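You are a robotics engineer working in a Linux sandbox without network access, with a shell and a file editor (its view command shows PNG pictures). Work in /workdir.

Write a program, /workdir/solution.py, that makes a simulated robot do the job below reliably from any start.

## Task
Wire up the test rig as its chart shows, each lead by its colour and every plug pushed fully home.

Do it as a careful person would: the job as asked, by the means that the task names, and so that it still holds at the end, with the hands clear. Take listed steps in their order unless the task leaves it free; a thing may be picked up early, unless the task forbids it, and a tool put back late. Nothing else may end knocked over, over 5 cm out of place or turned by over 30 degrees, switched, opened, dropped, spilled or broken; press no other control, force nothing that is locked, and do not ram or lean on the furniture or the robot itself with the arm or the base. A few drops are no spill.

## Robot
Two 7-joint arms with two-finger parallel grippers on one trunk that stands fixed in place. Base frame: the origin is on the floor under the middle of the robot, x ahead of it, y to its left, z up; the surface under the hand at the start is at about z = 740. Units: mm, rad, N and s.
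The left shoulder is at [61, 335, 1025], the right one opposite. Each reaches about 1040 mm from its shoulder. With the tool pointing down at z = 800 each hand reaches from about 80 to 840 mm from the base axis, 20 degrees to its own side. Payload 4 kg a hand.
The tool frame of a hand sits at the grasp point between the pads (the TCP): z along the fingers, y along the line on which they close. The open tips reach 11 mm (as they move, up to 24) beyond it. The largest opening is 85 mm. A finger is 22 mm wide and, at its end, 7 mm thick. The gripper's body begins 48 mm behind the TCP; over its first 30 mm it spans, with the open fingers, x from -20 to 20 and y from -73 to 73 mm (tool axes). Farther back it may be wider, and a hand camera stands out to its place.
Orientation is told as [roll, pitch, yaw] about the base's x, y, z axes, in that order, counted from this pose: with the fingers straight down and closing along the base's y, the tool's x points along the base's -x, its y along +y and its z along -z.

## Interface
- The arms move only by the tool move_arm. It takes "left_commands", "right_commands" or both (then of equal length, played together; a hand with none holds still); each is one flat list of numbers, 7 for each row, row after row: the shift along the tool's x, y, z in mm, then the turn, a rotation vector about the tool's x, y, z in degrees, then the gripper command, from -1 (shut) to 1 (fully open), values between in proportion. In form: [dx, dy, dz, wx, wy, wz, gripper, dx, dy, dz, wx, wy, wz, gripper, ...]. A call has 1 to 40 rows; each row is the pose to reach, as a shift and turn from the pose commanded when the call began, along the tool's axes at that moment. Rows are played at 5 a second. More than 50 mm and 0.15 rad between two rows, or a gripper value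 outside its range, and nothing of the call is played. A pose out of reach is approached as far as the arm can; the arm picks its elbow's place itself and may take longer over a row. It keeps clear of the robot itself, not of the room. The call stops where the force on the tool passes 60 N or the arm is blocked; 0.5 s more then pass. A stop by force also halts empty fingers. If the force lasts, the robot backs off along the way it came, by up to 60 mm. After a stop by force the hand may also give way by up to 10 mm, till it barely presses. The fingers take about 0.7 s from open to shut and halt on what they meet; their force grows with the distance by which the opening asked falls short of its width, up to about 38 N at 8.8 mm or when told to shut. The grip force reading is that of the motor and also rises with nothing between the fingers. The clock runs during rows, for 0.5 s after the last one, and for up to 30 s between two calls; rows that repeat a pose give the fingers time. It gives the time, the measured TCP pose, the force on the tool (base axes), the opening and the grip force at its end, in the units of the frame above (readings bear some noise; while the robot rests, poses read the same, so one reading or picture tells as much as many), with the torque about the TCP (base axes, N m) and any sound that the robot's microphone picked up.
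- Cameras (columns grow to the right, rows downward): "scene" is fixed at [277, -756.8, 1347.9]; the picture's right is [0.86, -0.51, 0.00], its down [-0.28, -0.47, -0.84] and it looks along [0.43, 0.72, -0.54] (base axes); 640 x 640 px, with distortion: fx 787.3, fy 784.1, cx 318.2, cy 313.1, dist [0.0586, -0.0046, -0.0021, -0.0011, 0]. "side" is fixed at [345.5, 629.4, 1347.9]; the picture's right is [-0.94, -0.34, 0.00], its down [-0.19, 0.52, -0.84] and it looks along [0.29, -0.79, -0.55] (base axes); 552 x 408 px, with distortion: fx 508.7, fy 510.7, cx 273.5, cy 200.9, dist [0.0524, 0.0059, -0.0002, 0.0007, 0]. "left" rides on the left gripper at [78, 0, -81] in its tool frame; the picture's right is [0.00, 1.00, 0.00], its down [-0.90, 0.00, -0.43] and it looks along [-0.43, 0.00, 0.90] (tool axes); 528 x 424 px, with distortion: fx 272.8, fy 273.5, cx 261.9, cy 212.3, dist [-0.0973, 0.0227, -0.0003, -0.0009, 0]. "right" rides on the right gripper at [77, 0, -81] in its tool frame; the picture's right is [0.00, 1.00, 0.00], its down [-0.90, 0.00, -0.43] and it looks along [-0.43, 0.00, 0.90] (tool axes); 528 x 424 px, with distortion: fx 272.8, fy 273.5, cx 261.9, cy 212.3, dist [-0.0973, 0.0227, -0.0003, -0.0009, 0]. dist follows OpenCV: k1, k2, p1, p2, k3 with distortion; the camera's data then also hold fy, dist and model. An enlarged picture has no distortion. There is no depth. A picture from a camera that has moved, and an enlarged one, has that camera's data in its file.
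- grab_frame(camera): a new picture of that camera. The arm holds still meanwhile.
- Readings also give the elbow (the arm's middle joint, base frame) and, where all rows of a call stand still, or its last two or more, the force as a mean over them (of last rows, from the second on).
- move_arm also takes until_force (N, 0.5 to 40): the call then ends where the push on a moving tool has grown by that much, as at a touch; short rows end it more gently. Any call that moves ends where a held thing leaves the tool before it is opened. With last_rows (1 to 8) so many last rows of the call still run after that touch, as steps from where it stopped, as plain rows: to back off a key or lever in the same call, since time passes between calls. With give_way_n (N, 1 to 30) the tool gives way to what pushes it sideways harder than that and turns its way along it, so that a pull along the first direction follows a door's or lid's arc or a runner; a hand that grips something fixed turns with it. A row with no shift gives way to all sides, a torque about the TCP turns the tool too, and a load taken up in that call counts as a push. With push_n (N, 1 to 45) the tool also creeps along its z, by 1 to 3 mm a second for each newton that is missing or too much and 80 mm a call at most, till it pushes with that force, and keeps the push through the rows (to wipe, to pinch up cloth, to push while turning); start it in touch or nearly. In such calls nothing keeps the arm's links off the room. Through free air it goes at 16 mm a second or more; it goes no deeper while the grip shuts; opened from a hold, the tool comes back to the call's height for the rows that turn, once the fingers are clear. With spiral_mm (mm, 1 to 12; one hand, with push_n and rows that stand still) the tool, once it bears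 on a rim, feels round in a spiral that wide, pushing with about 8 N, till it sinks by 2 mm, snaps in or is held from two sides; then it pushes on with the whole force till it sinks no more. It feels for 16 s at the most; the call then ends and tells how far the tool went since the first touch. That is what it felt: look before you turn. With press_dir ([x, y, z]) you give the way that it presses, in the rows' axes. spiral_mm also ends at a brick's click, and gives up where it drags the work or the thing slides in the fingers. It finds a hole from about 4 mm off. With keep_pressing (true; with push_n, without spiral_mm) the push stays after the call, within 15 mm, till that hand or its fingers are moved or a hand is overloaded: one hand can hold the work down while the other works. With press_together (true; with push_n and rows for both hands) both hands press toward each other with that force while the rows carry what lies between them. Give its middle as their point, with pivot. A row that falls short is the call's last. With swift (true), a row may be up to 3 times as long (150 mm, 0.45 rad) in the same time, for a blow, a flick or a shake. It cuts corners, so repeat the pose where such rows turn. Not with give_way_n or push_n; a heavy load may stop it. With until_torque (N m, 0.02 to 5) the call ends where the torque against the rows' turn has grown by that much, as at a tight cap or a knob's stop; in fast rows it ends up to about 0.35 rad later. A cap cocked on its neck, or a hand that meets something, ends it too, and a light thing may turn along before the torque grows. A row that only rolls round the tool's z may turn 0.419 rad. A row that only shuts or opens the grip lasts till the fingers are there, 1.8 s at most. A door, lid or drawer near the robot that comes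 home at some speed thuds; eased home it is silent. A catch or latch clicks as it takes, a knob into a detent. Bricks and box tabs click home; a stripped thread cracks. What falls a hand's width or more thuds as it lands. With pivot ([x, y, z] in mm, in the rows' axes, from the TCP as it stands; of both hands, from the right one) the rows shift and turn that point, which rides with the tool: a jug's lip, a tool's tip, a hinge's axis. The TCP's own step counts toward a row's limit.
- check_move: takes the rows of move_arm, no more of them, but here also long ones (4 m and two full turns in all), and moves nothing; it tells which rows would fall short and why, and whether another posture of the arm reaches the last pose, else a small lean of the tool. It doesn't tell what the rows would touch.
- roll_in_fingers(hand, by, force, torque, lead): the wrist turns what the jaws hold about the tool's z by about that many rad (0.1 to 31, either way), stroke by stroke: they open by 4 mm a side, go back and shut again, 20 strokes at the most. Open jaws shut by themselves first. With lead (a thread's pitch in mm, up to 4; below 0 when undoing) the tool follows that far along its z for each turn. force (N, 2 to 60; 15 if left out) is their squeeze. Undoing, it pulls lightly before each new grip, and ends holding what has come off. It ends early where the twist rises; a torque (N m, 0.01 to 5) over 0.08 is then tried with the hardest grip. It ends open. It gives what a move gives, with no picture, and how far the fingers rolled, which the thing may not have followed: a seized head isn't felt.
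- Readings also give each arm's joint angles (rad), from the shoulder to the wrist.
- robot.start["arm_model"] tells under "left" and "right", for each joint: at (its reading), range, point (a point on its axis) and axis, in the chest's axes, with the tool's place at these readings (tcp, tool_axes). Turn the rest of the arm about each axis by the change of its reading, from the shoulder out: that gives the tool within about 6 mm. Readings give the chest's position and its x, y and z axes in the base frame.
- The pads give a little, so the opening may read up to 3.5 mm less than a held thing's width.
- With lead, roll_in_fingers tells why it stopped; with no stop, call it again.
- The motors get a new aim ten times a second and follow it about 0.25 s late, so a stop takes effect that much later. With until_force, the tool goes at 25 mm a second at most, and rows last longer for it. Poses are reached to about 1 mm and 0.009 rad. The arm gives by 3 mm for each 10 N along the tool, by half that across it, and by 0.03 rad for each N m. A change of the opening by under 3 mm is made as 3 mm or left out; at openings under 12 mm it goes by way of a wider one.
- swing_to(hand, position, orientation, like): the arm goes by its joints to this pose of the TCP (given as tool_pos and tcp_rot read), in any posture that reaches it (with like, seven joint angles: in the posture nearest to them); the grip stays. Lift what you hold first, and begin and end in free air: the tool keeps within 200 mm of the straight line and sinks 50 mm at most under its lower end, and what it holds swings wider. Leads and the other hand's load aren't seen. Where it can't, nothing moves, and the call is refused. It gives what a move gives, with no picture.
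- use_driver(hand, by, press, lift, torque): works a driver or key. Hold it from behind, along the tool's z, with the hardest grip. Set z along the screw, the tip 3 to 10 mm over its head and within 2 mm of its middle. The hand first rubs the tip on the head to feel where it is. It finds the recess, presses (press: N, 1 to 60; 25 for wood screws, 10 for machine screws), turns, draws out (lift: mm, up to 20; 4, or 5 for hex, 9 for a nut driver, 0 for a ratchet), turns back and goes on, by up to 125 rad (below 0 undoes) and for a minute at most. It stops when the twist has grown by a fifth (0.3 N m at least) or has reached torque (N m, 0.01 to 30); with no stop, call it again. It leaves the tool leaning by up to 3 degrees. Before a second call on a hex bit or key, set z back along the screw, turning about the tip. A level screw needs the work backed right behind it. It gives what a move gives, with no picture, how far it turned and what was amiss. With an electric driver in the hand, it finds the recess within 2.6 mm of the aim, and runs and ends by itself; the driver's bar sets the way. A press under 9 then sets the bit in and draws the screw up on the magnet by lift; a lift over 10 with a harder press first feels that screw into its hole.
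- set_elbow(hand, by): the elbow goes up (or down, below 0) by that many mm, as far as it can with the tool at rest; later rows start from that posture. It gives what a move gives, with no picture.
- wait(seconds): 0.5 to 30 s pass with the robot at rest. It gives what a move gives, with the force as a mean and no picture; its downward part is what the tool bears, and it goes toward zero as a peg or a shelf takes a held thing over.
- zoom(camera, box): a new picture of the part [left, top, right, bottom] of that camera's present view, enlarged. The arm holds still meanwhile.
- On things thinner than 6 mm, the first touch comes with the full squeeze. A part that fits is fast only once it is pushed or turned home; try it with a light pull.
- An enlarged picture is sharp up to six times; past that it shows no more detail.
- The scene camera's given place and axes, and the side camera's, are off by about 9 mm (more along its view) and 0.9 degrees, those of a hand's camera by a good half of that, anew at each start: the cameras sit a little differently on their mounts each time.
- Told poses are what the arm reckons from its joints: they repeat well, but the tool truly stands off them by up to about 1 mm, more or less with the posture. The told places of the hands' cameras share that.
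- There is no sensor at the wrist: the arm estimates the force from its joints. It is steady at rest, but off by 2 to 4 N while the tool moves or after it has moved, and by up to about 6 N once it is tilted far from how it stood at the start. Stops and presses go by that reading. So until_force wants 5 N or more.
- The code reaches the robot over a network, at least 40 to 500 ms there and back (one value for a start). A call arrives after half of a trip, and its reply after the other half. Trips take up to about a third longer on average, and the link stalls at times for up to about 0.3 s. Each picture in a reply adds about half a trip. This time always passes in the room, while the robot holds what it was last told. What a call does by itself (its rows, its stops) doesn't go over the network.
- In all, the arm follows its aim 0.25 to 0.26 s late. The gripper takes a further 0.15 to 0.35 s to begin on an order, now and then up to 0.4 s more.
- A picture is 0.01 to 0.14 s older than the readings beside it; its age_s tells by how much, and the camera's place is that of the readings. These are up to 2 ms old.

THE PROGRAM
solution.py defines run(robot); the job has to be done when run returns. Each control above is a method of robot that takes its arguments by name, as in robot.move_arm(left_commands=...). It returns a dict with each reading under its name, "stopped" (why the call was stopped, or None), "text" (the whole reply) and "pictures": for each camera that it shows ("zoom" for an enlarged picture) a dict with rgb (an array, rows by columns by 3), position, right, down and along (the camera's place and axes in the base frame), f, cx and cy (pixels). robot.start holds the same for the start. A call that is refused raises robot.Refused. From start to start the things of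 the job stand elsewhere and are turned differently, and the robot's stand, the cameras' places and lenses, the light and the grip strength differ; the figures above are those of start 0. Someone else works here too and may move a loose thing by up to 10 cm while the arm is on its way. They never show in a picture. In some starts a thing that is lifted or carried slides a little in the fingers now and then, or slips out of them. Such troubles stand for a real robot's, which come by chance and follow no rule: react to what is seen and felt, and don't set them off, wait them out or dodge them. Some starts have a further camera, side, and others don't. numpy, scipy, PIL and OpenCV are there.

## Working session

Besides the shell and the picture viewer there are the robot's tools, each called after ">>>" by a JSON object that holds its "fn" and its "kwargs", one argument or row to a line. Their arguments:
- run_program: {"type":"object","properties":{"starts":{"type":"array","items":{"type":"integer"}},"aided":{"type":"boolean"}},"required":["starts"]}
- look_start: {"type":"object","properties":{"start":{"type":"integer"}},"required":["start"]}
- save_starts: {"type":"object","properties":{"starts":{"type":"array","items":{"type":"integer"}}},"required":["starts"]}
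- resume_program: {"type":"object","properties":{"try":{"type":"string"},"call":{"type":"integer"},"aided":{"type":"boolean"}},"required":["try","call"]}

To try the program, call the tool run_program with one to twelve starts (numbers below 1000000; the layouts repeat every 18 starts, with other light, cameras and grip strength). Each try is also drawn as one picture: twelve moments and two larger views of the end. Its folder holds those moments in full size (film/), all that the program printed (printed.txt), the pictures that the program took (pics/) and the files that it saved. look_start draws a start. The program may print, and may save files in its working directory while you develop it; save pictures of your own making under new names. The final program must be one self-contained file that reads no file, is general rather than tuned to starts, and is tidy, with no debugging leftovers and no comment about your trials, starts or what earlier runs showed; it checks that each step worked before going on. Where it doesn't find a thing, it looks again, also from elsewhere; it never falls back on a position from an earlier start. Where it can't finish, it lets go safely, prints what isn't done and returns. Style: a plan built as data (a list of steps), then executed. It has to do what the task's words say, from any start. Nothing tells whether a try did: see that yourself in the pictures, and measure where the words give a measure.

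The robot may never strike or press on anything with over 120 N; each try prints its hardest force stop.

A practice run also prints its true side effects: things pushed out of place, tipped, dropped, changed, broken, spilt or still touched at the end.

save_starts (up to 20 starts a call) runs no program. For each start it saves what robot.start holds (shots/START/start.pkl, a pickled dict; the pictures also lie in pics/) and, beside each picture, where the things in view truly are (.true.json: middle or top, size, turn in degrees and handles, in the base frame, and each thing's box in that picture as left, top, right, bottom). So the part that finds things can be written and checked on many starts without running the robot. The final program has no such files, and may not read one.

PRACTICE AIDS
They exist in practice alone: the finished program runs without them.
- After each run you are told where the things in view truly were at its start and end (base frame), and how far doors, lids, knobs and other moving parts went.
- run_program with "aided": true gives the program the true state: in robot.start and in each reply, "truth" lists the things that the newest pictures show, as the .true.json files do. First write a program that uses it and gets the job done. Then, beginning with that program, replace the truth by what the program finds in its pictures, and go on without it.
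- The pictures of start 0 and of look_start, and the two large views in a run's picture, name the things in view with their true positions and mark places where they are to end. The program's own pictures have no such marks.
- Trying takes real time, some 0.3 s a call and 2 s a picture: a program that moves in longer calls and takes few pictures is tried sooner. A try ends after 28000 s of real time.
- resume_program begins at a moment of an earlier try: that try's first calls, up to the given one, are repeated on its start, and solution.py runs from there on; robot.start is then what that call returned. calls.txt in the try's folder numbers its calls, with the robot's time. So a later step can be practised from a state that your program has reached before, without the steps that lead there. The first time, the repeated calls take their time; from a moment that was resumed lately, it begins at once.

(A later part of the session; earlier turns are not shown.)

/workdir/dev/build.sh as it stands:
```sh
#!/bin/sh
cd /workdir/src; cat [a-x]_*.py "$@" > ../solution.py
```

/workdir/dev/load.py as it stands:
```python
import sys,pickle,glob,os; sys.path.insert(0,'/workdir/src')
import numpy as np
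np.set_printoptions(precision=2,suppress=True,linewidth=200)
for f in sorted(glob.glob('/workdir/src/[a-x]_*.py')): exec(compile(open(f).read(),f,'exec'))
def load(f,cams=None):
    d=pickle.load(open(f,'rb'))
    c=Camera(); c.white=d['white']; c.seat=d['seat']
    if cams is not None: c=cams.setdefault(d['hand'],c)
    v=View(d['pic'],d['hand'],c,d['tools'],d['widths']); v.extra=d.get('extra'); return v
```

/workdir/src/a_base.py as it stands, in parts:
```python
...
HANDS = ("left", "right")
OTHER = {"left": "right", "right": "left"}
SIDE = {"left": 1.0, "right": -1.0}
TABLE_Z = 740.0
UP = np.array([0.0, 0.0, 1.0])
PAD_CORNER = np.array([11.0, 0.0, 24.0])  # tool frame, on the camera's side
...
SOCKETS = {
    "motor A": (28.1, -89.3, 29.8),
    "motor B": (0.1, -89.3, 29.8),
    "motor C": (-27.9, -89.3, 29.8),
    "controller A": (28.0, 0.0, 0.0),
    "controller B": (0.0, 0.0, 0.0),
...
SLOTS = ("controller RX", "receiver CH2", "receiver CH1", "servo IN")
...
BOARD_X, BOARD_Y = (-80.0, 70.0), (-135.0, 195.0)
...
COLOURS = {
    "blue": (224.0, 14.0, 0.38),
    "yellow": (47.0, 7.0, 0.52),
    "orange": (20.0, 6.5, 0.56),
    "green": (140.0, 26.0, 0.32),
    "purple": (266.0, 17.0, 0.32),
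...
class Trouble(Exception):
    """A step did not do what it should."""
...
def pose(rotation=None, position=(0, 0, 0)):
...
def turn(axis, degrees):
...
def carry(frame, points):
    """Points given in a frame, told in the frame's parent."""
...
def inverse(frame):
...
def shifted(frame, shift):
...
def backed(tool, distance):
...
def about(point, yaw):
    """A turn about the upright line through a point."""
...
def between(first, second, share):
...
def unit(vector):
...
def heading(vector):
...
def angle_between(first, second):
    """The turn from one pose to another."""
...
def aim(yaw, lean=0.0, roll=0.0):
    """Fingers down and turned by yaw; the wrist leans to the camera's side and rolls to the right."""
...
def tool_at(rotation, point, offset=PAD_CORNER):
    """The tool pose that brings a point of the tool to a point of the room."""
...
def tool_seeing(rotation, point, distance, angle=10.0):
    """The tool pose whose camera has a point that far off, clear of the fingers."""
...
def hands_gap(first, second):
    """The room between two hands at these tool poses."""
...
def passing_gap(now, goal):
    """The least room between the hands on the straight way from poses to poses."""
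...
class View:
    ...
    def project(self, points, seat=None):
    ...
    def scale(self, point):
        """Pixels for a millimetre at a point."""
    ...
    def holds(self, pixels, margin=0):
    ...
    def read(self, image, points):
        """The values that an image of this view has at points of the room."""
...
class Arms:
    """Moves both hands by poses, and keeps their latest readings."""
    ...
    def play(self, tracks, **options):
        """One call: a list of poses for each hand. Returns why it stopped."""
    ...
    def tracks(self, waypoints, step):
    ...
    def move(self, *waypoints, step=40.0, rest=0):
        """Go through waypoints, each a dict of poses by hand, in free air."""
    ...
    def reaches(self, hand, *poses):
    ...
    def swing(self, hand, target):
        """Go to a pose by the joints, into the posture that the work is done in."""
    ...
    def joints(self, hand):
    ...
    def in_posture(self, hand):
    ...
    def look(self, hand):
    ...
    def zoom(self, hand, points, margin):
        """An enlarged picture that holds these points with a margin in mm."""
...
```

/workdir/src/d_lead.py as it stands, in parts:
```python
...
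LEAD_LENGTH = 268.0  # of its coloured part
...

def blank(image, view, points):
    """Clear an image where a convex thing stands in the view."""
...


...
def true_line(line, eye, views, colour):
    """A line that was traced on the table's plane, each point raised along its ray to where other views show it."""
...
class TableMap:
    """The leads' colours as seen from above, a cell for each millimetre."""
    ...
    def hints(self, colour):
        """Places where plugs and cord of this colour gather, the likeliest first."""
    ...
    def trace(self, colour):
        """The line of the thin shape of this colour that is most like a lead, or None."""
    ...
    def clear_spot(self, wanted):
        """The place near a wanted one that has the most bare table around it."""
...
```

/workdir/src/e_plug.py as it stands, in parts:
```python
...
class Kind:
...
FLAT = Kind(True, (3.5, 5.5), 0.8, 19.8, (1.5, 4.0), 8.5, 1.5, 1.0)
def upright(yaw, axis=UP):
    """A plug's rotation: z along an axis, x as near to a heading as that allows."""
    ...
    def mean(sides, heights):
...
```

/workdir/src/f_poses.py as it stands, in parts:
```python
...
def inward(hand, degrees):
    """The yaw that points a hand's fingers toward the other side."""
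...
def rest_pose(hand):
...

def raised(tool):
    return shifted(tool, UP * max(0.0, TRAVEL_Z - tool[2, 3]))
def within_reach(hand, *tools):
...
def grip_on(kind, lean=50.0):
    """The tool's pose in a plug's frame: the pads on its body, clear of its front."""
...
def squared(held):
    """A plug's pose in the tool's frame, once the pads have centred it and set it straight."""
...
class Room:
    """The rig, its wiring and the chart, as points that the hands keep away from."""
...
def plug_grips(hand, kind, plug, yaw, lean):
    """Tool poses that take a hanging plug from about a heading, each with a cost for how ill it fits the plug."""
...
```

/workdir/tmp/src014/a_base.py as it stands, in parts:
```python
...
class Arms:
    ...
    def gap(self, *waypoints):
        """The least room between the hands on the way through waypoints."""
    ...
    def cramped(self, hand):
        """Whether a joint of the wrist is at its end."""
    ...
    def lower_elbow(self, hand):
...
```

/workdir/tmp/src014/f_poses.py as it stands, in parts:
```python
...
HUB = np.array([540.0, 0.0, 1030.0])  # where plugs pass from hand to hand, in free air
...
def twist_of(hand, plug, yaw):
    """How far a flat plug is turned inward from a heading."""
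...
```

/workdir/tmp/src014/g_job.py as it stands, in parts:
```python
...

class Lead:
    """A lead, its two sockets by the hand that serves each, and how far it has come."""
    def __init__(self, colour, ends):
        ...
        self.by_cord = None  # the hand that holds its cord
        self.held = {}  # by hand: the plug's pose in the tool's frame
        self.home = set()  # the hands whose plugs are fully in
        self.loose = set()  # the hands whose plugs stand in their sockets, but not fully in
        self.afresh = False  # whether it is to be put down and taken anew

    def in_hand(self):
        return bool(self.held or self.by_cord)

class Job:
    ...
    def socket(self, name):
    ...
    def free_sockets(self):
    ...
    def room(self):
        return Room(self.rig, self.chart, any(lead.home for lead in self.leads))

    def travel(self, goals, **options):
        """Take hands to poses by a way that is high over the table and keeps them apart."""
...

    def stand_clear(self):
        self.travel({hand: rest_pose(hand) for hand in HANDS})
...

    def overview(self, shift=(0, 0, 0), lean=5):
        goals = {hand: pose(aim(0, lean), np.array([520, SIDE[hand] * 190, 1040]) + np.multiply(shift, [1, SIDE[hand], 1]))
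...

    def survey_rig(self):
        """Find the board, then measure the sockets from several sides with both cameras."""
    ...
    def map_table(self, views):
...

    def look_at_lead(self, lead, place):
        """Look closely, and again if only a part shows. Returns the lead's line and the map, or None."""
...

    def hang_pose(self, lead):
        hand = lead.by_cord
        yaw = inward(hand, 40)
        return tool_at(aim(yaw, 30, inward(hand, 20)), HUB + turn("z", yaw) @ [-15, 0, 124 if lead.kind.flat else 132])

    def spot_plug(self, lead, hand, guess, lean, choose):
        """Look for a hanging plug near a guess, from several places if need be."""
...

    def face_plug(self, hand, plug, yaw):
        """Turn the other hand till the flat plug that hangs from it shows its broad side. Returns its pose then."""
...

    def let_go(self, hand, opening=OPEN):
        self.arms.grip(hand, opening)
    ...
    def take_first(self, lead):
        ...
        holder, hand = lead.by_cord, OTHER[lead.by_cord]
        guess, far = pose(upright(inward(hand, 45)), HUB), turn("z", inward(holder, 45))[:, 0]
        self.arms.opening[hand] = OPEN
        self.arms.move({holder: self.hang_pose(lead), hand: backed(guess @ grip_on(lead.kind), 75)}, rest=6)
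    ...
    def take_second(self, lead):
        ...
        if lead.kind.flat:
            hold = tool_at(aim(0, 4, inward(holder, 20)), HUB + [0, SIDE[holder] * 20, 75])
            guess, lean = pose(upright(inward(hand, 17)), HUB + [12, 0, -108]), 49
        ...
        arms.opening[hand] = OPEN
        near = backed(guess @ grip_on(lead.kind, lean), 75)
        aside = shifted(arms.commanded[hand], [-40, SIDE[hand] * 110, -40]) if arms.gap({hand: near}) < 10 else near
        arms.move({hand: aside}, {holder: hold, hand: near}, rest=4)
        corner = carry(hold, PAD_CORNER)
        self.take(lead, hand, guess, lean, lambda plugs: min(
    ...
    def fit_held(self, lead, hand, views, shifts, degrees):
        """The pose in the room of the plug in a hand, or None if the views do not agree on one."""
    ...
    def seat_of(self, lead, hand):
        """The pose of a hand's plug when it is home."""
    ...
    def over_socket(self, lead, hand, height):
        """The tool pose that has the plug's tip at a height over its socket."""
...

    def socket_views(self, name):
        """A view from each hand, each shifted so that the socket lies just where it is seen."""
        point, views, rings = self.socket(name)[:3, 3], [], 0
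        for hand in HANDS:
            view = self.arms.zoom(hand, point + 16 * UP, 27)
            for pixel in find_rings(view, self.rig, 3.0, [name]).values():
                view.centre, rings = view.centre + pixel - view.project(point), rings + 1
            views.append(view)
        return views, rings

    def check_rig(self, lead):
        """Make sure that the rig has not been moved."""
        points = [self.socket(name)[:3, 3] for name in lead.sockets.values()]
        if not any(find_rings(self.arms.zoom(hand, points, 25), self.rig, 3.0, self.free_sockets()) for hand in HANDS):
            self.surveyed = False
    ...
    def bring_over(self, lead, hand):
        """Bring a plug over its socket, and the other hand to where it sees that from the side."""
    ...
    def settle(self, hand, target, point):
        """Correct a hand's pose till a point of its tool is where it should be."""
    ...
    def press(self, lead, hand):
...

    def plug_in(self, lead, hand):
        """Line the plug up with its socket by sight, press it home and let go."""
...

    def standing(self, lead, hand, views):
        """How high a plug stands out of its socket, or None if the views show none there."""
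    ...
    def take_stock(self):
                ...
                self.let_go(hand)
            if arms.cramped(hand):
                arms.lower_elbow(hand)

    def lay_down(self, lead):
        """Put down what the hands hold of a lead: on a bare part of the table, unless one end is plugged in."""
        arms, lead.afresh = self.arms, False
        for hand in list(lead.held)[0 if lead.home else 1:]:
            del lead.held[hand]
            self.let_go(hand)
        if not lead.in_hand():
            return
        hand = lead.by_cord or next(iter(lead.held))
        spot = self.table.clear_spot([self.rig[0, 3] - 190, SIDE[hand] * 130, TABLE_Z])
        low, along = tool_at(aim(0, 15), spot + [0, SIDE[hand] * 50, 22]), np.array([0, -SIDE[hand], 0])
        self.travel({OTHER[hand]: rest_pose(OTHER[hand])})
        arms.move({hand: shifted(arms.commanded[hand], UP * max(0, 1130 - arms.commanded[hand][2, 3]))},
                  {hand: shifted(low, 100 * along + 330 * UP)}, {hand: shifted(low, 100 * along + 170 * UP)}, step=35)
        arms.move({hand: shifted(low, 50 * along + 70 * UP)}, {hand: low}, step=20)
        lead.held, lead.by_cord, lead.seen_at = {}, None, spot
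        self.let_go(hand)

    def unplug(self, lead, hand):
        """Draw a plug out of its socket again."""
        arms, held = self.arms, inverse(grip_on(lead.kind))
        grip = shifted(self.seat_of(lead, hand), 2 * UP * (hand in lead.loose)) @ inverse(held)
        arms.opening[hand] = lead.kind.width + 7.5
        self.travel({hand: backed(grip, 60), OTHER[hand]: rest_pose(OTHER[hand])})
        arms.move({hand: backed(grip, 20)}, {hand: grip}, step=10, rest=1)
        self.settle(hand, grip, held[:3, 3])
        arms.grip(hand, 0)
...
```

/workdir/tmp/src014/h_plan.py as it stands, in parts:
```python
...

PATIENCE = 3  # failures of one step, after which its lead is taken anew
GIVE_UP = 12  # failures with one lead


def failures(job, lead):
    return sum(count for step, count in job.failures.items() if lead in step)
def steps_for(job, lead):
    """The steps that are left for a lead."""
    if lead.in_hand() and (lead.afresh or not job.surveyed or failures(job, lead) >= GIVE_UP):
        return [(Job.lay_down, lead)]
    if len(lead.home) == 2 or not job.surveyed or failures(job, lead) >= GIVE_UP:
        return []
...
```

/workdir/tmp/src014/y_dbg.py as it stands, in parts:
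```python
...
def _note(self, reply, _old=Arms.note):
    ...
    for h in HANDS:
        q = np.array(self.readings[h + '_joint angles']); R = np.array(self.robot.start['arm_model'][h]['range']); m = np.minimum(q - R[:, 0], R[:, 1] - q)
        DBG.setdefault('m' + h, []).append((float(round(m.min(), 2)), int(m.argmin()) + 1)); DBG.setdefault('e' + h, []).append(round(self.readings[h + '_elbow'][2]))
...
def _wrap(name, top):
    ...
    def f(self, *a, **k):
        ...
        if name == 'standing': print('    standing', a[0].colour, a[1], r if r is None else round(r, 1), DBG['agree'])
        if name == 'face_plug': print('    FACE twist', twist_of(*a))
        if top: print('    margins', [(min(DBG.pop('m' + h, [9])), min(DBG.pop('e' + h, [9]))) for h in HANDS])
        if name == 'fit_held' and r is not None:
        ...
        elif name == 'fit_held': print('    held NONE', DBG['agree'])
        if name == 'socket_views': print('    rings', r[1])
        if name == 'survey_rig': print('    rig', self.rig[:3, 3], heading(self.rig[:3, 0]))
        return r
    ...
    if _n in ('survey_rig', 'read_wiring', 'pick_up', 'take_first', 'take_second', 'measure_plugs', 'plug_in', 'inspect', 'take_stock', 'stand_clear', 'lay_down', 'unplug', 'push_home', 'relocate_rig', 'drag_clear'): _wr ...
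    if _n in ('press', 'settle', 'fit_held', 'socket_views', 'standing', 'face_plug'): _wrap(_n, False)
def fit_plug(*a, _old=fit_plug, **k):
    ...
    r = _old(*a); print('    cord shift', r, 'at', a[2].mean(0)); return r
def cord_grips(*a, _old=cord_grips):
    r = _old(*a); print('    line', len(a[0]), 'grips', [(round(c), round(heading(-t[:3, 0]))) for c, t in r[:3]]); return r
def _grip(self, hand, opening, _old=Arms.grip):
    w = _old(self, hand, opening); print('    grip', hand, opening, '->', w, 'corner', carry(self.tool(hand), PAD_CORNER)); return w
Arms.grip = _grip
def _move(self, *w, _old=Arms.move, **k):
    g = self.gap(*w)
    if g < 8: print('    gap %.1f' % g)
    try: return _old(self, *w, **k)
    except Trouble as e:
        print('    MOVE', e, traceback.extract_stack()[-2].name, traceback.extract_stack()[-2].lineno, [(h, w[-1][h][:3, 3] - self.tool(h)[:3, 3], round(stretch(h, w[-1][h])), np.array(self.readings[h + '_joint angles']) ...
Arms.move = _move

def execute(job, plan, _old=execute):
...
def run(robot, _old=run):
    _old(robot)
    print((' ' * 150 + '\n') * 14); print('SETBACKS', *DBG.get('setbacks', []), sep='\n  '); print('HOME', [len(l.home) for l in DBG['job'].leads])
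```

```bash
cd /workdir; cat > dev/ed.py <<'EOF'
def sub(path, old, new):
    s=open(path).read(); assert s.count(old)==1,(path,old,s.count(old)); open(path,'w').write(s.replace(old,new))
def cut(path, start, end, new):
    s=open(path).read(); a=s.index(start); b=s.index(end,a) if end else len(s); open(path,'w').write(s[:a]+new+s[b:])
A,B,C,D,E,F,G,H,Y=['/workdir/src/'+n+'.py' for n in 'a_base b_rig c_chart d_lead e_plug f_poses g_job h_plan y_dbg'.split()]
EOF
python3 - <<'EOF'
exec(open('/workdir/dev/ed.py').read())
sub(G,'''        self.held = {}  # by hand''','''        self.off_middle = 0.0  # how far from its middle the cord is held
        self.held = {}  # by hand''')
sub(G,'''        self.afresh = False  # whether it is to be put down and taken anew
''','''        self.afresh = False  # whether it is to be put down and taken anew
        self.in_the_way = False  # whether it is to be taken off another lead
        self.laid_down = False
''')
sub(G,"return Room(self.rig, self.chart, any(lead.home for lead in self.leads))","return Room(self.rig, self.chart, [lead.sockets.values() for lead in self.leads if len(lead.home) == 2])")
cut(G,'    def travel(','    def stand_clear','''    def travel(self, goals, rest=0):
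        """Take hands to poses by a way that is high over the table."""
        arms = self.arms
        arms.move({hand: raised(arms.commanded[hand]) for hand in goals},
                  {hand: raised(goal) for hand, goal in goals.items()}, goals, step=45, rest=rest)

''')
cut(G,'    def overview(','    def survey_rig','''    def overview(self, shift=(0, 0, 0)):
        for hand in HANDS:
            if not self.arms.in_posture(hand):
                self.arms.move({hand: raised(self.arms.commanded[hand])})
                self.arms.swing(hand, overview_pose(hand, (-60, 60, 0)))
        self.travel({hand: overview_pose(hand, shift) for hand in HANDS}, rest=1)
        return [self.arms.look(hand) for hand in HANDS]

''')
sub(F,'def raised(tool):','''def overview_pose(hand, shift=(0, 0, 0)):
    return pose(aim(0, 5), np.add((520, 190, 1040), shift) * [1, SIDE[hand], 1])


def raised(tool):''')
cut(G,'    def look_at_lead(','    def hang_pose','''    def look_down(self, place, roll=0):
        """An enlarged view of a place on the table, or None if it is out of reach."""
        hand = "left" if place[1] > self.rig[1, 3] + 20 else "right"
        tools = [tool_seeing(aim(0, lean, roll), place, 250) for lean in ((24, 10, 34, 0) if roll else (10, 22, 34, 0))]
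        tool = next((tool for tool in tools if within_reach(hand, tool)), None)
        if tool is None:
            return None
        self.arms.opening.update({hand: 24.0 for hand in HANDS})
        self.travel({hand: tool, OTHER[hand]: rest_pose(OTHER[hand])}, rest=1)
        return self.arms.zoom(hand, place, 140)

    def look_at_lead(self, lead, place):
        """Look closely, and again if only a part shows. Returns the lead's line and the map, or None."""
        for last in (False, False, True):
            view = self.look_down(place)
            table = view and TableMap([view], self.rig, self.chart, place[:2], (220, 220))
            line = view and table.trace(lead.colour)
            if line is None:
                return None
            least = 0.4 if last and self.retry else 0.85
            if least < len(line) / LEAD_LENGTH < 1.3 and view.holds(view.project(line), 10).all():
                if on_board(self.rig, line).any() or self.retry:
                    views = [self.look_down(line.mean(0), roll) for roll in (20, -20)]
                    line = true_line(line, view.eye, [other for other in views if other], lead.colour)
                return line, table
            place = line.mean(0)
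        return None

    def find_lead(self, lead):
        for shift in (None, (0, 0, 0), (60, 110, 0), (-60, -40, 30)):
            if shift is not None:
                self.map_table(self.overview(shift))
            places = [lead.seen_at] if shift is None and lead.seen_at is not None else self.table.hints(lead.colour)
            for place in places:
                found = self.look_at_lead(lead, place)
                if found:
                    lead.seen_at = found[0].mean(0)
                    return found
        raise Trouble("the %s lead is not in sight" % lead.colour)

    # ---- getting a plug into each hand

    def choose_pinch(self, lead, line, table):
        """The hand and the tool's pose with which to pinch a lying cord."""
        others = {other: table.points(other.colour) for other in self.leads if other is not lead and not other.home}
        grips = cord_grips(line, np.vstack([np.zeros((0, 3)), *others.values()]), self.room())
        for other, points in others.items():
            near = (np.linalg.norm(points - line[len(line) // 2], axis=1) < 30).sum() > 5
            if near and not (other.laid_down or lead.in_the_way) and (not grips or grips[0][0] > 0.6 * CROWDED):
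                other.in_the_way = True
                raise Trouble("the %s lead is in the way of the %s one" % (other.colour, lead.colour))
        for _, hand, down, lead.off_middle in grips[4 * (self.retry // 2):][:16]:
            if self.arms.reaches(hand, raised(down), down):
                return hand, down
        raise Trouble("the %s lead lies where it can't be gripped" % lead.colour)

    def pick_up(self, lead):
        """Pinch the cord at its bend and lift it, so that both plugs hang free."""
        arms = self.arms
        line, table = self.find_lead(lead)
        hand, down = self.choose_pinch(lead, line, table)
        spot = carry(down, PAD_CORNER)
        self.travel({hand: shifted(down, 55 * UP), OTHER[hand]: rest_pose(OTHER[hand])}, rest=1)
        shift = cord_shift(arms.zoom(hand, spot, 50), lead.colour, line[np.linalg.norm(line - spot, axis=1) < 45])
        if shift is None:
            raise Trouble("the %s lead is no longer where it was" % lead.colour)
        down = shifted(down, shift)
        arms.move({hand: shifted(down, 14 * UP)}, step=25)
        arms.play(arms.tracks([{hand: shifted(down, 3 * UP)}, {hand: shifted(down, -5 * UP)}], 2), until_force=5)
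        if carry(arms.tool(hand), PAD_CORNER)[2] > spot[2] + 3.5:
            raise Trouble("the fingers met something over the %s cord" % lead.colour)
        if abs(arms.grip(hand, 0) - lead.kind.pinched) > 2.0:
            raise Trouble("the fingers did not get the %s cord" % lead.colour)
        lead.by_cord = hand
        to_plugs = unit((line[0] + line[-1]) / 2 - spot) * [1, 1, 0]
        start = arms.commanded[hand]
        lifted = shifted(start, 80 * to_plugs + (250 + lead.off_middle) * UP)
        arms.move({hand: shifted(start, 50 * to_plugs + 100 * UP)}, {hand: lifted}, step=30)
        arms.move({hand: shifted(between(lifted, self.hang_pose(lead), 0.4), 60 * UP)})

''')
sub(G,'''        return tool_at(aim(yaw, 30, inward(hand, 20)), HUB + turn("z", yaw) @ [-15, 0, 124 if lead.kind.flat else 132])''',
'''        height = (124 if lead.kind.flat else 132) + max(0, lead.off_middle - 10)
        return tool_at(aim(yaw, 30, inward(hand, 20)), HUB + turn("z", yaw) @ [-15, 0, height])''')
cut(G,'    def face_plug(','    def let_go(','''    def choose_grip(self, lead, hand, plug, yaw, lean, swivels):
        """The best way to take a hanging plug: a turn of the other hand about it, and the tool's pose then."""
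        arms, holder, ways = self.arms, OTHER[hand], []
        for swivel in swivels:
            turned = about(plug[:3, 3], inward(hand, swivel))
            ways += [(cost + 0.3 * angle_between(tool, arms.commanded[hand]) + (swivel != 0) * (18 + abs(swivel) / 7),
                      swivel, turned, tool) for cost, tool in plug_grips(hand, lead.kind, turned @ plug, yaw, lean)]
        ways = [(swivel, turned, tool) for cost, swivel, turned, tool in sorted(ways, key=lambda way: way[0])[:250]
                if within_reach(hand, backed(tool, 40)) and hands_gap(tool, turned @ arms.commanded[holder]) > 4]
        for swivel, turned, tool in ways[:2] + ways[2:120:8]:
            if arms.reaches(hand, backed(tool, 40), tool) and (
                    not swivel or arms.reaches(holder, turned @ arms.commanded[holder])):
                return turned if swivel else None, tool
        raise Trouble("the %s plug hangs where it can't be taken" % lead.colour)

    def take(self, lead, hand, guess, lean, choose):
        """Close in on a hanging plug, looking again till it hangs still in front of the fingers, and grip it."""
        arms, kind, holder, yaw = self.arms, lead.kind, OTHER[hand], heading(guess[:3, 0])
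        plug, moved, swivels = self.spot_plug(lead, hand, guess, lean, choose), np.inf, (0, 30, 55, 80, 105, 125, -20)
        for _ in range(9):
            turned, grip = self.choose_grip(lead, hand, plug, yaw, lean, swivels)
            if turned is not None:
                arms.move({hand: backed(arms.commanded[hand], 30)}, {holder: turned @ arms.commanded[holder]},
                          step=25, rest=8)
                plug, moved, swivels = turned @ plug, np.inf, (0, 25, -25)
            aside = np.linalg.norm((inverse(grip) @ arms.commanded[hand])[:2, 3])
            if aside < 5.0 and moved < 3.0:
                break
            arms.move(*[{hand: backed(grip, back)} for back in ((70, 40) if aside > 20 else (40,))], step=25, rest=1)
            view = arms.zoom(hand, carry(plug, [0, 0, 6]), 32)
            facing = pose(upright(heading(-grip[:3, 0]), plug[:3, 2]), plug[:3, 3])
            again = min(find_plugs(view, lead.colour, kind, facing, 25),
                        default=None, key=lambda found: np.linalg.norm(found[:3, 3] - plug[:3, 3]))
            if again is None:
                plug, moved = self.spot_plug(lead, hand, guess, lean, choose), np.inf
            else:
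                plug, moved = again, np.linalg.norm(np.cross(again[:3, 3] - plug[:3, 3], unit(plug[:3, 3] - view.eye)))
        else:
            raise Trouble("the %s plug does not come to rest" % lead.colour)
        arms.move({hand: backed(grip, 20)}, {hand: grip}, step=12, rest=1)
        if abs(arms.grip(hand, 0) - kind.width) > 1.3:
            self.let_go(hand)
            raise Trouble("the fingers did not get the %s plug" % lead.colour)
        lead.held[hand] = squared(inverse(arms.tool(hand)) @ plug)

''')
sub(G,'''        guess, far = pose(upright(inward(hand, 45)), HUB), turn("z", inward(holder, 45))[:, 0]
''','''        guess = pose(upright(inward(hand, 45)), HUB)
        far = turn("z", inward(holder, 45))[:, 0] - UP * (lead.off_middle > 15) * 2
''')
sub(G,'''        near = backed(guess @ grip_on(lead.kind, lean), 75)
        aside = shifted(arms.commanded[hand], [-40, SIDE[hand] * 110, -40]) if arms.gap({hand: near}) < 10 else near
''','''        near = backed(guess @ grip_on(lead.kind, lean), 75)
        tight = passing_gap(arms.commanded, {**arms.commanded, hand: near}) < 10
        aside = shifted(arms.commanded[hand], [-40, SIDE[hand] * 110, -40]) if tight else near
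''')
sub(G,"hold = tool_at(aim(0, 4, inward(holder, 20))","hold = tool_at(aim(0, 8, inward(holder, 20))")
cut(G,'    def socket_views(','    def check_rig','''    def socket_views(self, name):
        """A view from each hand, each shifted so that the socket lies just where it is seen."""
        point = self.socket(name)[:3, 3]
        views = {hand: self.arms.zoom(hand, point + 16 * UP, 27) for hand in HANDS}
        for view in views.values():
            for pixel in find_rings(view, self.rig, 4.5, [name], 0.42 if name in SLOTS else 0.6).values():
                view.centre = view.centre + pixel - view.project(point)
        return views

''')
sub(G,"self.rig, 3.0, self.free_sockets()) for hand in HANDS):","self.rig, 4.5, self.free_sockets()) for hand in HANDS):")
cut(G,'    def plug_in(','    def standing(','''    def sight_plug(self, lead, hand):
        """See how a hovering plug stands to its socket, and put that right. Returns how far it was off."""
        arms, views = self.arms, self.socket_views(lead.sockets[hand])
        plug = self.fit_held(lead, hand, list(views.values()), (3, 1.5, 3), (1.5, 5, 2))
        if plug is None:
            plug = self.fit_held(lead, hand, [views[hand]], (1, 1.5, 3), (1.5, 5, 2))
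        if plug is None:
            raise Trouble("the %s plug can't be made out over %s" % (lead.colour, lead.sockets[hand]))
        lead.held[hand] = inverse(arms.tool(hand)) @ plug
        hover = self.over_socket(lead, hand, 6)
        off = np.linalg.norm((hover - arms.tool(hand))[:3, 3])
        if off > 3.5:
            arms.move({hand: hover}, step=8, rest=1)
        return off

    def plug_in(self, lead, hand):
        """Line the plug up with its socket by sight, press it home and let go. On the rim, try a little beside."""
        arms = self.arms
        self.bring_over(lead, hand)
        for nudge in ((0, 0), (1.2, 0), (-1.2, 0), (0, 1.0), (0, -1.0), (2.4, 0), (-2.4, 0)):
            if all(self.sight_plug(lead, hand) > 3.5 for _ in range(3)):
                raise Trouble("the %s plug does not stay over %s" % (lead.colour, lead.sockets[hand]))
            low = shifted(self.over_socket(lead, hand, 1.5), self.seat_of(lead, hand)[:3, :2] @ nudge)
            arms.move({hand: low}, rest=1)
            self.settle(hand, low, carry(lead.held[hand], lead.kind.tip))
            if self.press(lead, hand):
                del lead.held[hand]
                lead.home.add(hand)
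                return self.let_go(hand, lead.kind.width + 6.5)
            arms.move({hand: self.over_socket(lead, hand, 6)}, step=8, rest=1)
        raise Trouble("the %s plug does not go into %s" % (lead.colour, lead.sockets[hand]))

''')
sub(G,'''            if arms.cramped(hand):
                arms.lower_elbow(hand)
''','''        if not holders - {None} and self.rig is not None and not all(map(arms.in_posture, HANDS)):
            self.overview()
''')
cut(G,'    def lay_down(','    def unplug(','''    def lay_down(self, lead):
        """Put down what the hands hold of a lead: on a bare part of the table, unless one end is plugged in."""
        arms = self.arms
        for hand in list(lead.held)[0 if lead.home else 1:]:
            del lead.held[hand]
            self.let_go(hand)
        hand = lead.by_cord or next(iter(lead.held), None)
        if hand and self.retry < PATIENCE:
            other, along = OTHER[hand], np.array([0, -SIDE[hand], 0])
            high = shifted(arms.commanded[hand], UP * max(0, 1130 - arms.commanded[hand][2, 3]))
            self.travel({other: overview_pose(other, (0, 30, 0))}, rest=1)
            table = TableMap([arms.look(other)], self.rig, self.chart, (520, 0), (160, 330))
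            lead.seen_at = table.clear_spot([max(self.rig[0, 3] - 190, 450), SIDE[hand] * 20, TABLE_Z])
            low = tool_at(aim(0, 15), lead.seen_at - 50 * along + 18 * UP)
            over = shifted(low, 100 * along + 330 * UP)
            arms.move({other: shifted(rest_pose(other), 100 * along)})
            if not arms.in_posture(hand):
                arms.swing(hand, over)
            arms.move({hand: high}, {hand: over}, {hand: shifted(over, -160 * UP)}, step=35)
            arms.move({hand: shifted(low, 50 * along + 70 * UP)}, {hand: low}, step=20)
        lead.held, lead.by_cord, lead.laid_down = {}, None, True
        lead.afresh = lead.in_the_way = False
        if hand:
            self.let_go(hand)

''')
sub(D,'def blank(','''def on_board(rig, points):
    x, y, _ = carry(inverse(rig), points).T
    return (BOARD_X[0] < x) & (x < BOARD_X[1]) & (BOARD_Y[0] < y) & (y < BOARD_Y[1])


def blank(''')
sub(H,'''    if lead.in_hand() and (lead.afresh or not job.surveyed or failures(job, lead) >= GIVE_UP):
        return [(Job.lay_down, lead)]
''','''    if lead.in_hand() and (lead.afresh or lead.in_the_way or not job.surveyed or failures(job, lead) >= GIVE_UP):
        return [(Job.lay_down, lead)]
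    if lead.in_the_way and job.surveyed and job.failures[Job.pick_up, lead] < PATIENCE:
        return [(Job.pick_up, lead), (Job.lay_down, lead)]
''')
sub(H,'''PATIENCE = 3  # failures of one step, after which its lead is taken anew
GIVE_UP = 12  # failures with one lead


''','')
sub(G,'class Lead:','''PATIENCE = 3  # failures of one step, after which its lead is taken anew
GIVE_UP = 12  # failures with one lead


class Lead:''')
# debug
sub(Y,"        if name == 'face_plug': print('    FACE twist', twist_of(*a))\n","        if name == 'choose_grip': print('    choice', 'FACE %d' % heading(r[0][:3, 0]) if r[0] is not None else '', 'tool z', r[1][:3, 2] * 100, 'yaw %d' % heading(np.cross(r[1][:3, 1], UP)))\n")
sub(Y,"'standing', 'face_plug')","'standing', 'choose_grip')")
sub(Y,"        if name == 'socket_views': print('    rings', r[1])\n","")
cut(Y,"def cord_grips","def _grip","""def cord_grips(*a, _old=cord_grips):
    r = _old(*a); print('    line', len(a[0]), 'z', a[0][::30, 2].round(), 'grips', [(round(c), h[0], round(heading(-t[:3, 0])), o) for c, h, t, o in r[:3]]); return r
def find_rings(view, rig, reach, names=SOCKETS, least=0.68, _old=find_rings):
    r = _old(view, rig, reach, names, least)
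    if len(names) == 1: print('    ring', view.hand, [((p - view.project(carry(rig, SOCKETS[n]))) / view.scale(carry(rig, SOCKETS[n]))) for n, p in r.items()])
    return r
def detours(*a, _old=detours):
    print('    DETOUR'); return _old(*a)
def _spread(self, hand, _old=Arms.spread_elbow):
    n, z, T = DBG['calls'], self.readings[hand + '_elbow'][2], self.tool(hand); _old(self, hand)
    if DBG['calls'] > n: print('    elbow', hand, z, '->', self.readings[hand + '_elbow'][2], (self.tool(hand) - T)[:3, 3], self.joints(hand))
Arms.spread_elbow = _spread
""")
sub(Y,"""    g = self.gap(*w)
    if g < 8: print('    gap %.1f' % g)
""","")
sub(Y,"m = np.minimum(q - R[:, 0], R[:, 1] - q)","m = np.minimum(q - R[:, 0], R[:, 1] - q); m[1] = min(m[1], q[1]); m[5] = min(m[5], q[5])")
sub(Y,"print((' ' * 150 + '\\n') * 14); print('SETBACKS', *DBG.get('setbacks', []), sep='\\n  ')","print((' ' * 150 + '\\n') * 16); print('SETBACKS', len(DBG.get('setbacks', [])), *DBG.get('setbacks', [])[:5], sep='\\n  ')")
EOF
dev/build.sh y_dbg.py; cd dev; cat > t_l3.py <<'EOF'
from load import *
import time
for pat in ('014_start13/*orange_pickup*','014_start7/*yellow_pickup*','014_start2/*purple_pickup*','014_start7/*green_pickup*'):
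  fs=sorted(glob.glob('/workdir/runs/'+pat))
  for f in (fs[0],fs[2]):
    v=load(f); e=v.extra; fr=v.frame; c=v.eye+fr[:3,:3]@np.r_[(v.size/2-v.centre)/v.focal,1]*250
    T=TableMap([v],e['rig'],e['chart'],c[:2],(220,220)); line=T.trace(e['colour'])
    t=time.time(); room=Room(e['rig'],e['chart'],[('motor A','controller A')]); g=cord_grips(line,np.vstack([T.points(o) for o in COLOURS if o!=e['colour']]),room)
    print(f[14:],len(line),on_board(e['rig'],line).sum(),[(round(c),h[0],round(heading(-t[:3,0])),o) for c,h,t,o in g[:5]],'%.2f'%(time.time()-t),end=' ')
    t=time.time(); l3=true_line(line,v.eye,[load(fs[1])],e['colour']); print(l3[::25,2].round(),'%.2f'%(time.time()-t))
t=time.time(); n=len([x for s in range(7) for x in plug_grips('left',FLAT,pose(upright(20,UP+[.2,.1,0]),HUB),-17,49)]); print(n,time.time()-t)
EOF
python3 t_l3.py
```

```text
014_start13/051_orange_pickup_right.pkl 308 13 [(0, 'r', 29, 0), (5, 'r', 29, 0), (6, 'r', 14, 6), (6, 'r', 43, 6), (11, 'r', 14, 6)] 0.11 [742. 742. 742. 742. 750. 761. 769. 773. 769. 760. 760. 760.] 0.05
014_start13/053_orange_pickup_right.pkl 307 12 [(0, 'r', 31, 0), (5, 'r', 31, 0), (6, 'r', 16, 6), (6, 'r', 42, 6), (11, 'r', 16, 6)] 0.11 [742. 742. 742. 742. 750. 761. 768. 775. 770. 759. 759. 759.] 0.05
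014_start7/029_yellow_pickup_right.pkl 311 0 [(5, 'r', -2, 0), (66, 'r', 20, 6), (71, 'r', -23, 6), (71, 'r', 20, 6), (72, 'r', -41, 12)] 0.10 [742. 742. 742. 742. 744. 743. 742. 743. 744. 743. 742. 742. 742.] 0.05
014_start7/031_yellow_pickup_right.pkl 291 0 [(65, 'r', -11, 0), (71, 'r', -27, 6), (71, 'r', 5, 6), (72, 'r', -43, 12), (72, 'r', 21, 12)] 0.10 [742. 742. 742. 742. 742. 742. 742. 742. 742. 742. 742. 742.] 0.05
014_start2/061_purple_pickup_left.pkl 277 0 [(0, 'l', -35, 2), (5, 'l', -35, 2), (6, 'l', -18, 8), (11, 'l', -18, 8), (11, 'l', -50, 4)] 0.10 [742. 742. 742. 743. 743. 742. 743. 744. 744. 742. 742.] 0.04
014_start2/100_purple_pickup_right.pkl 270 0 [(39, 'r', -39, 38), (42, 'r', 38, 40), (46, 'r', -40, 44), (47, 'r', 38, 40), (48, 'l', -39, 38)] 0.09 [742. 742. 742. 742. 742. 742. 742. 742. 742. 742. 742.] 0.04
014_start7/098_green_pickup_left.pkl 280 0 [(0, 'l', 11, 2), (5, 'l', 11, 2), (6, 'l', 28, 4), (6, 'l', -9, 8), (11, 'l', 28, 4)] 0.10 [742. 742. 742. 742. 742. 742. 742. 742. 742. 742. 742. 742.] 0.04
014_start7/116_green_pickup_right.pkl 174 0 [(16, 'r', 59, 12), (19, 'r', 57, 6), (21, 'r', 59, 12), (22, 'r', 55, 0), (24, 'l', 59, 12)] 0.10 [742. 742. 742. 742. 742. 742. 742.] 0.36
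630 0.029685258865356445
```

```bash
cd /workdir; ls; wc -l src/*.py solution.py; ls runs | tail -30
```

```text
dev
pics
runs
shots
solution.py
src
start0
tmp
   445 src/a_base.py
   118 src/b_rig.py
    61 src/c_chart.py
   160 src/d_lead.py
   184 src/e_plug.py
   124 src/f_poses.py
   527 src/g_job.py
    72 src/h_plan.py
    97 src/y_dbg.py
    46 src/z_elbow.py
    35 src/z_hull.py
   119 src/z_mech.py
    26 src/z_survey.py
  1788 solution.py
  3802 total
009_start1
009_start12
009_start13
009_start14
009_start16
009_start7
010_start0
010_start14
011_start0
012_start0
012_start14
013_start0
013_start1
013_start14
013_start2
013_start3
013_start4
014_start1
014_start12
014_start13
014_start14
014_start16
014_start2
014_start3
014_start4
014_start5
014_start6
014_start7
014_start8
015_start0
```

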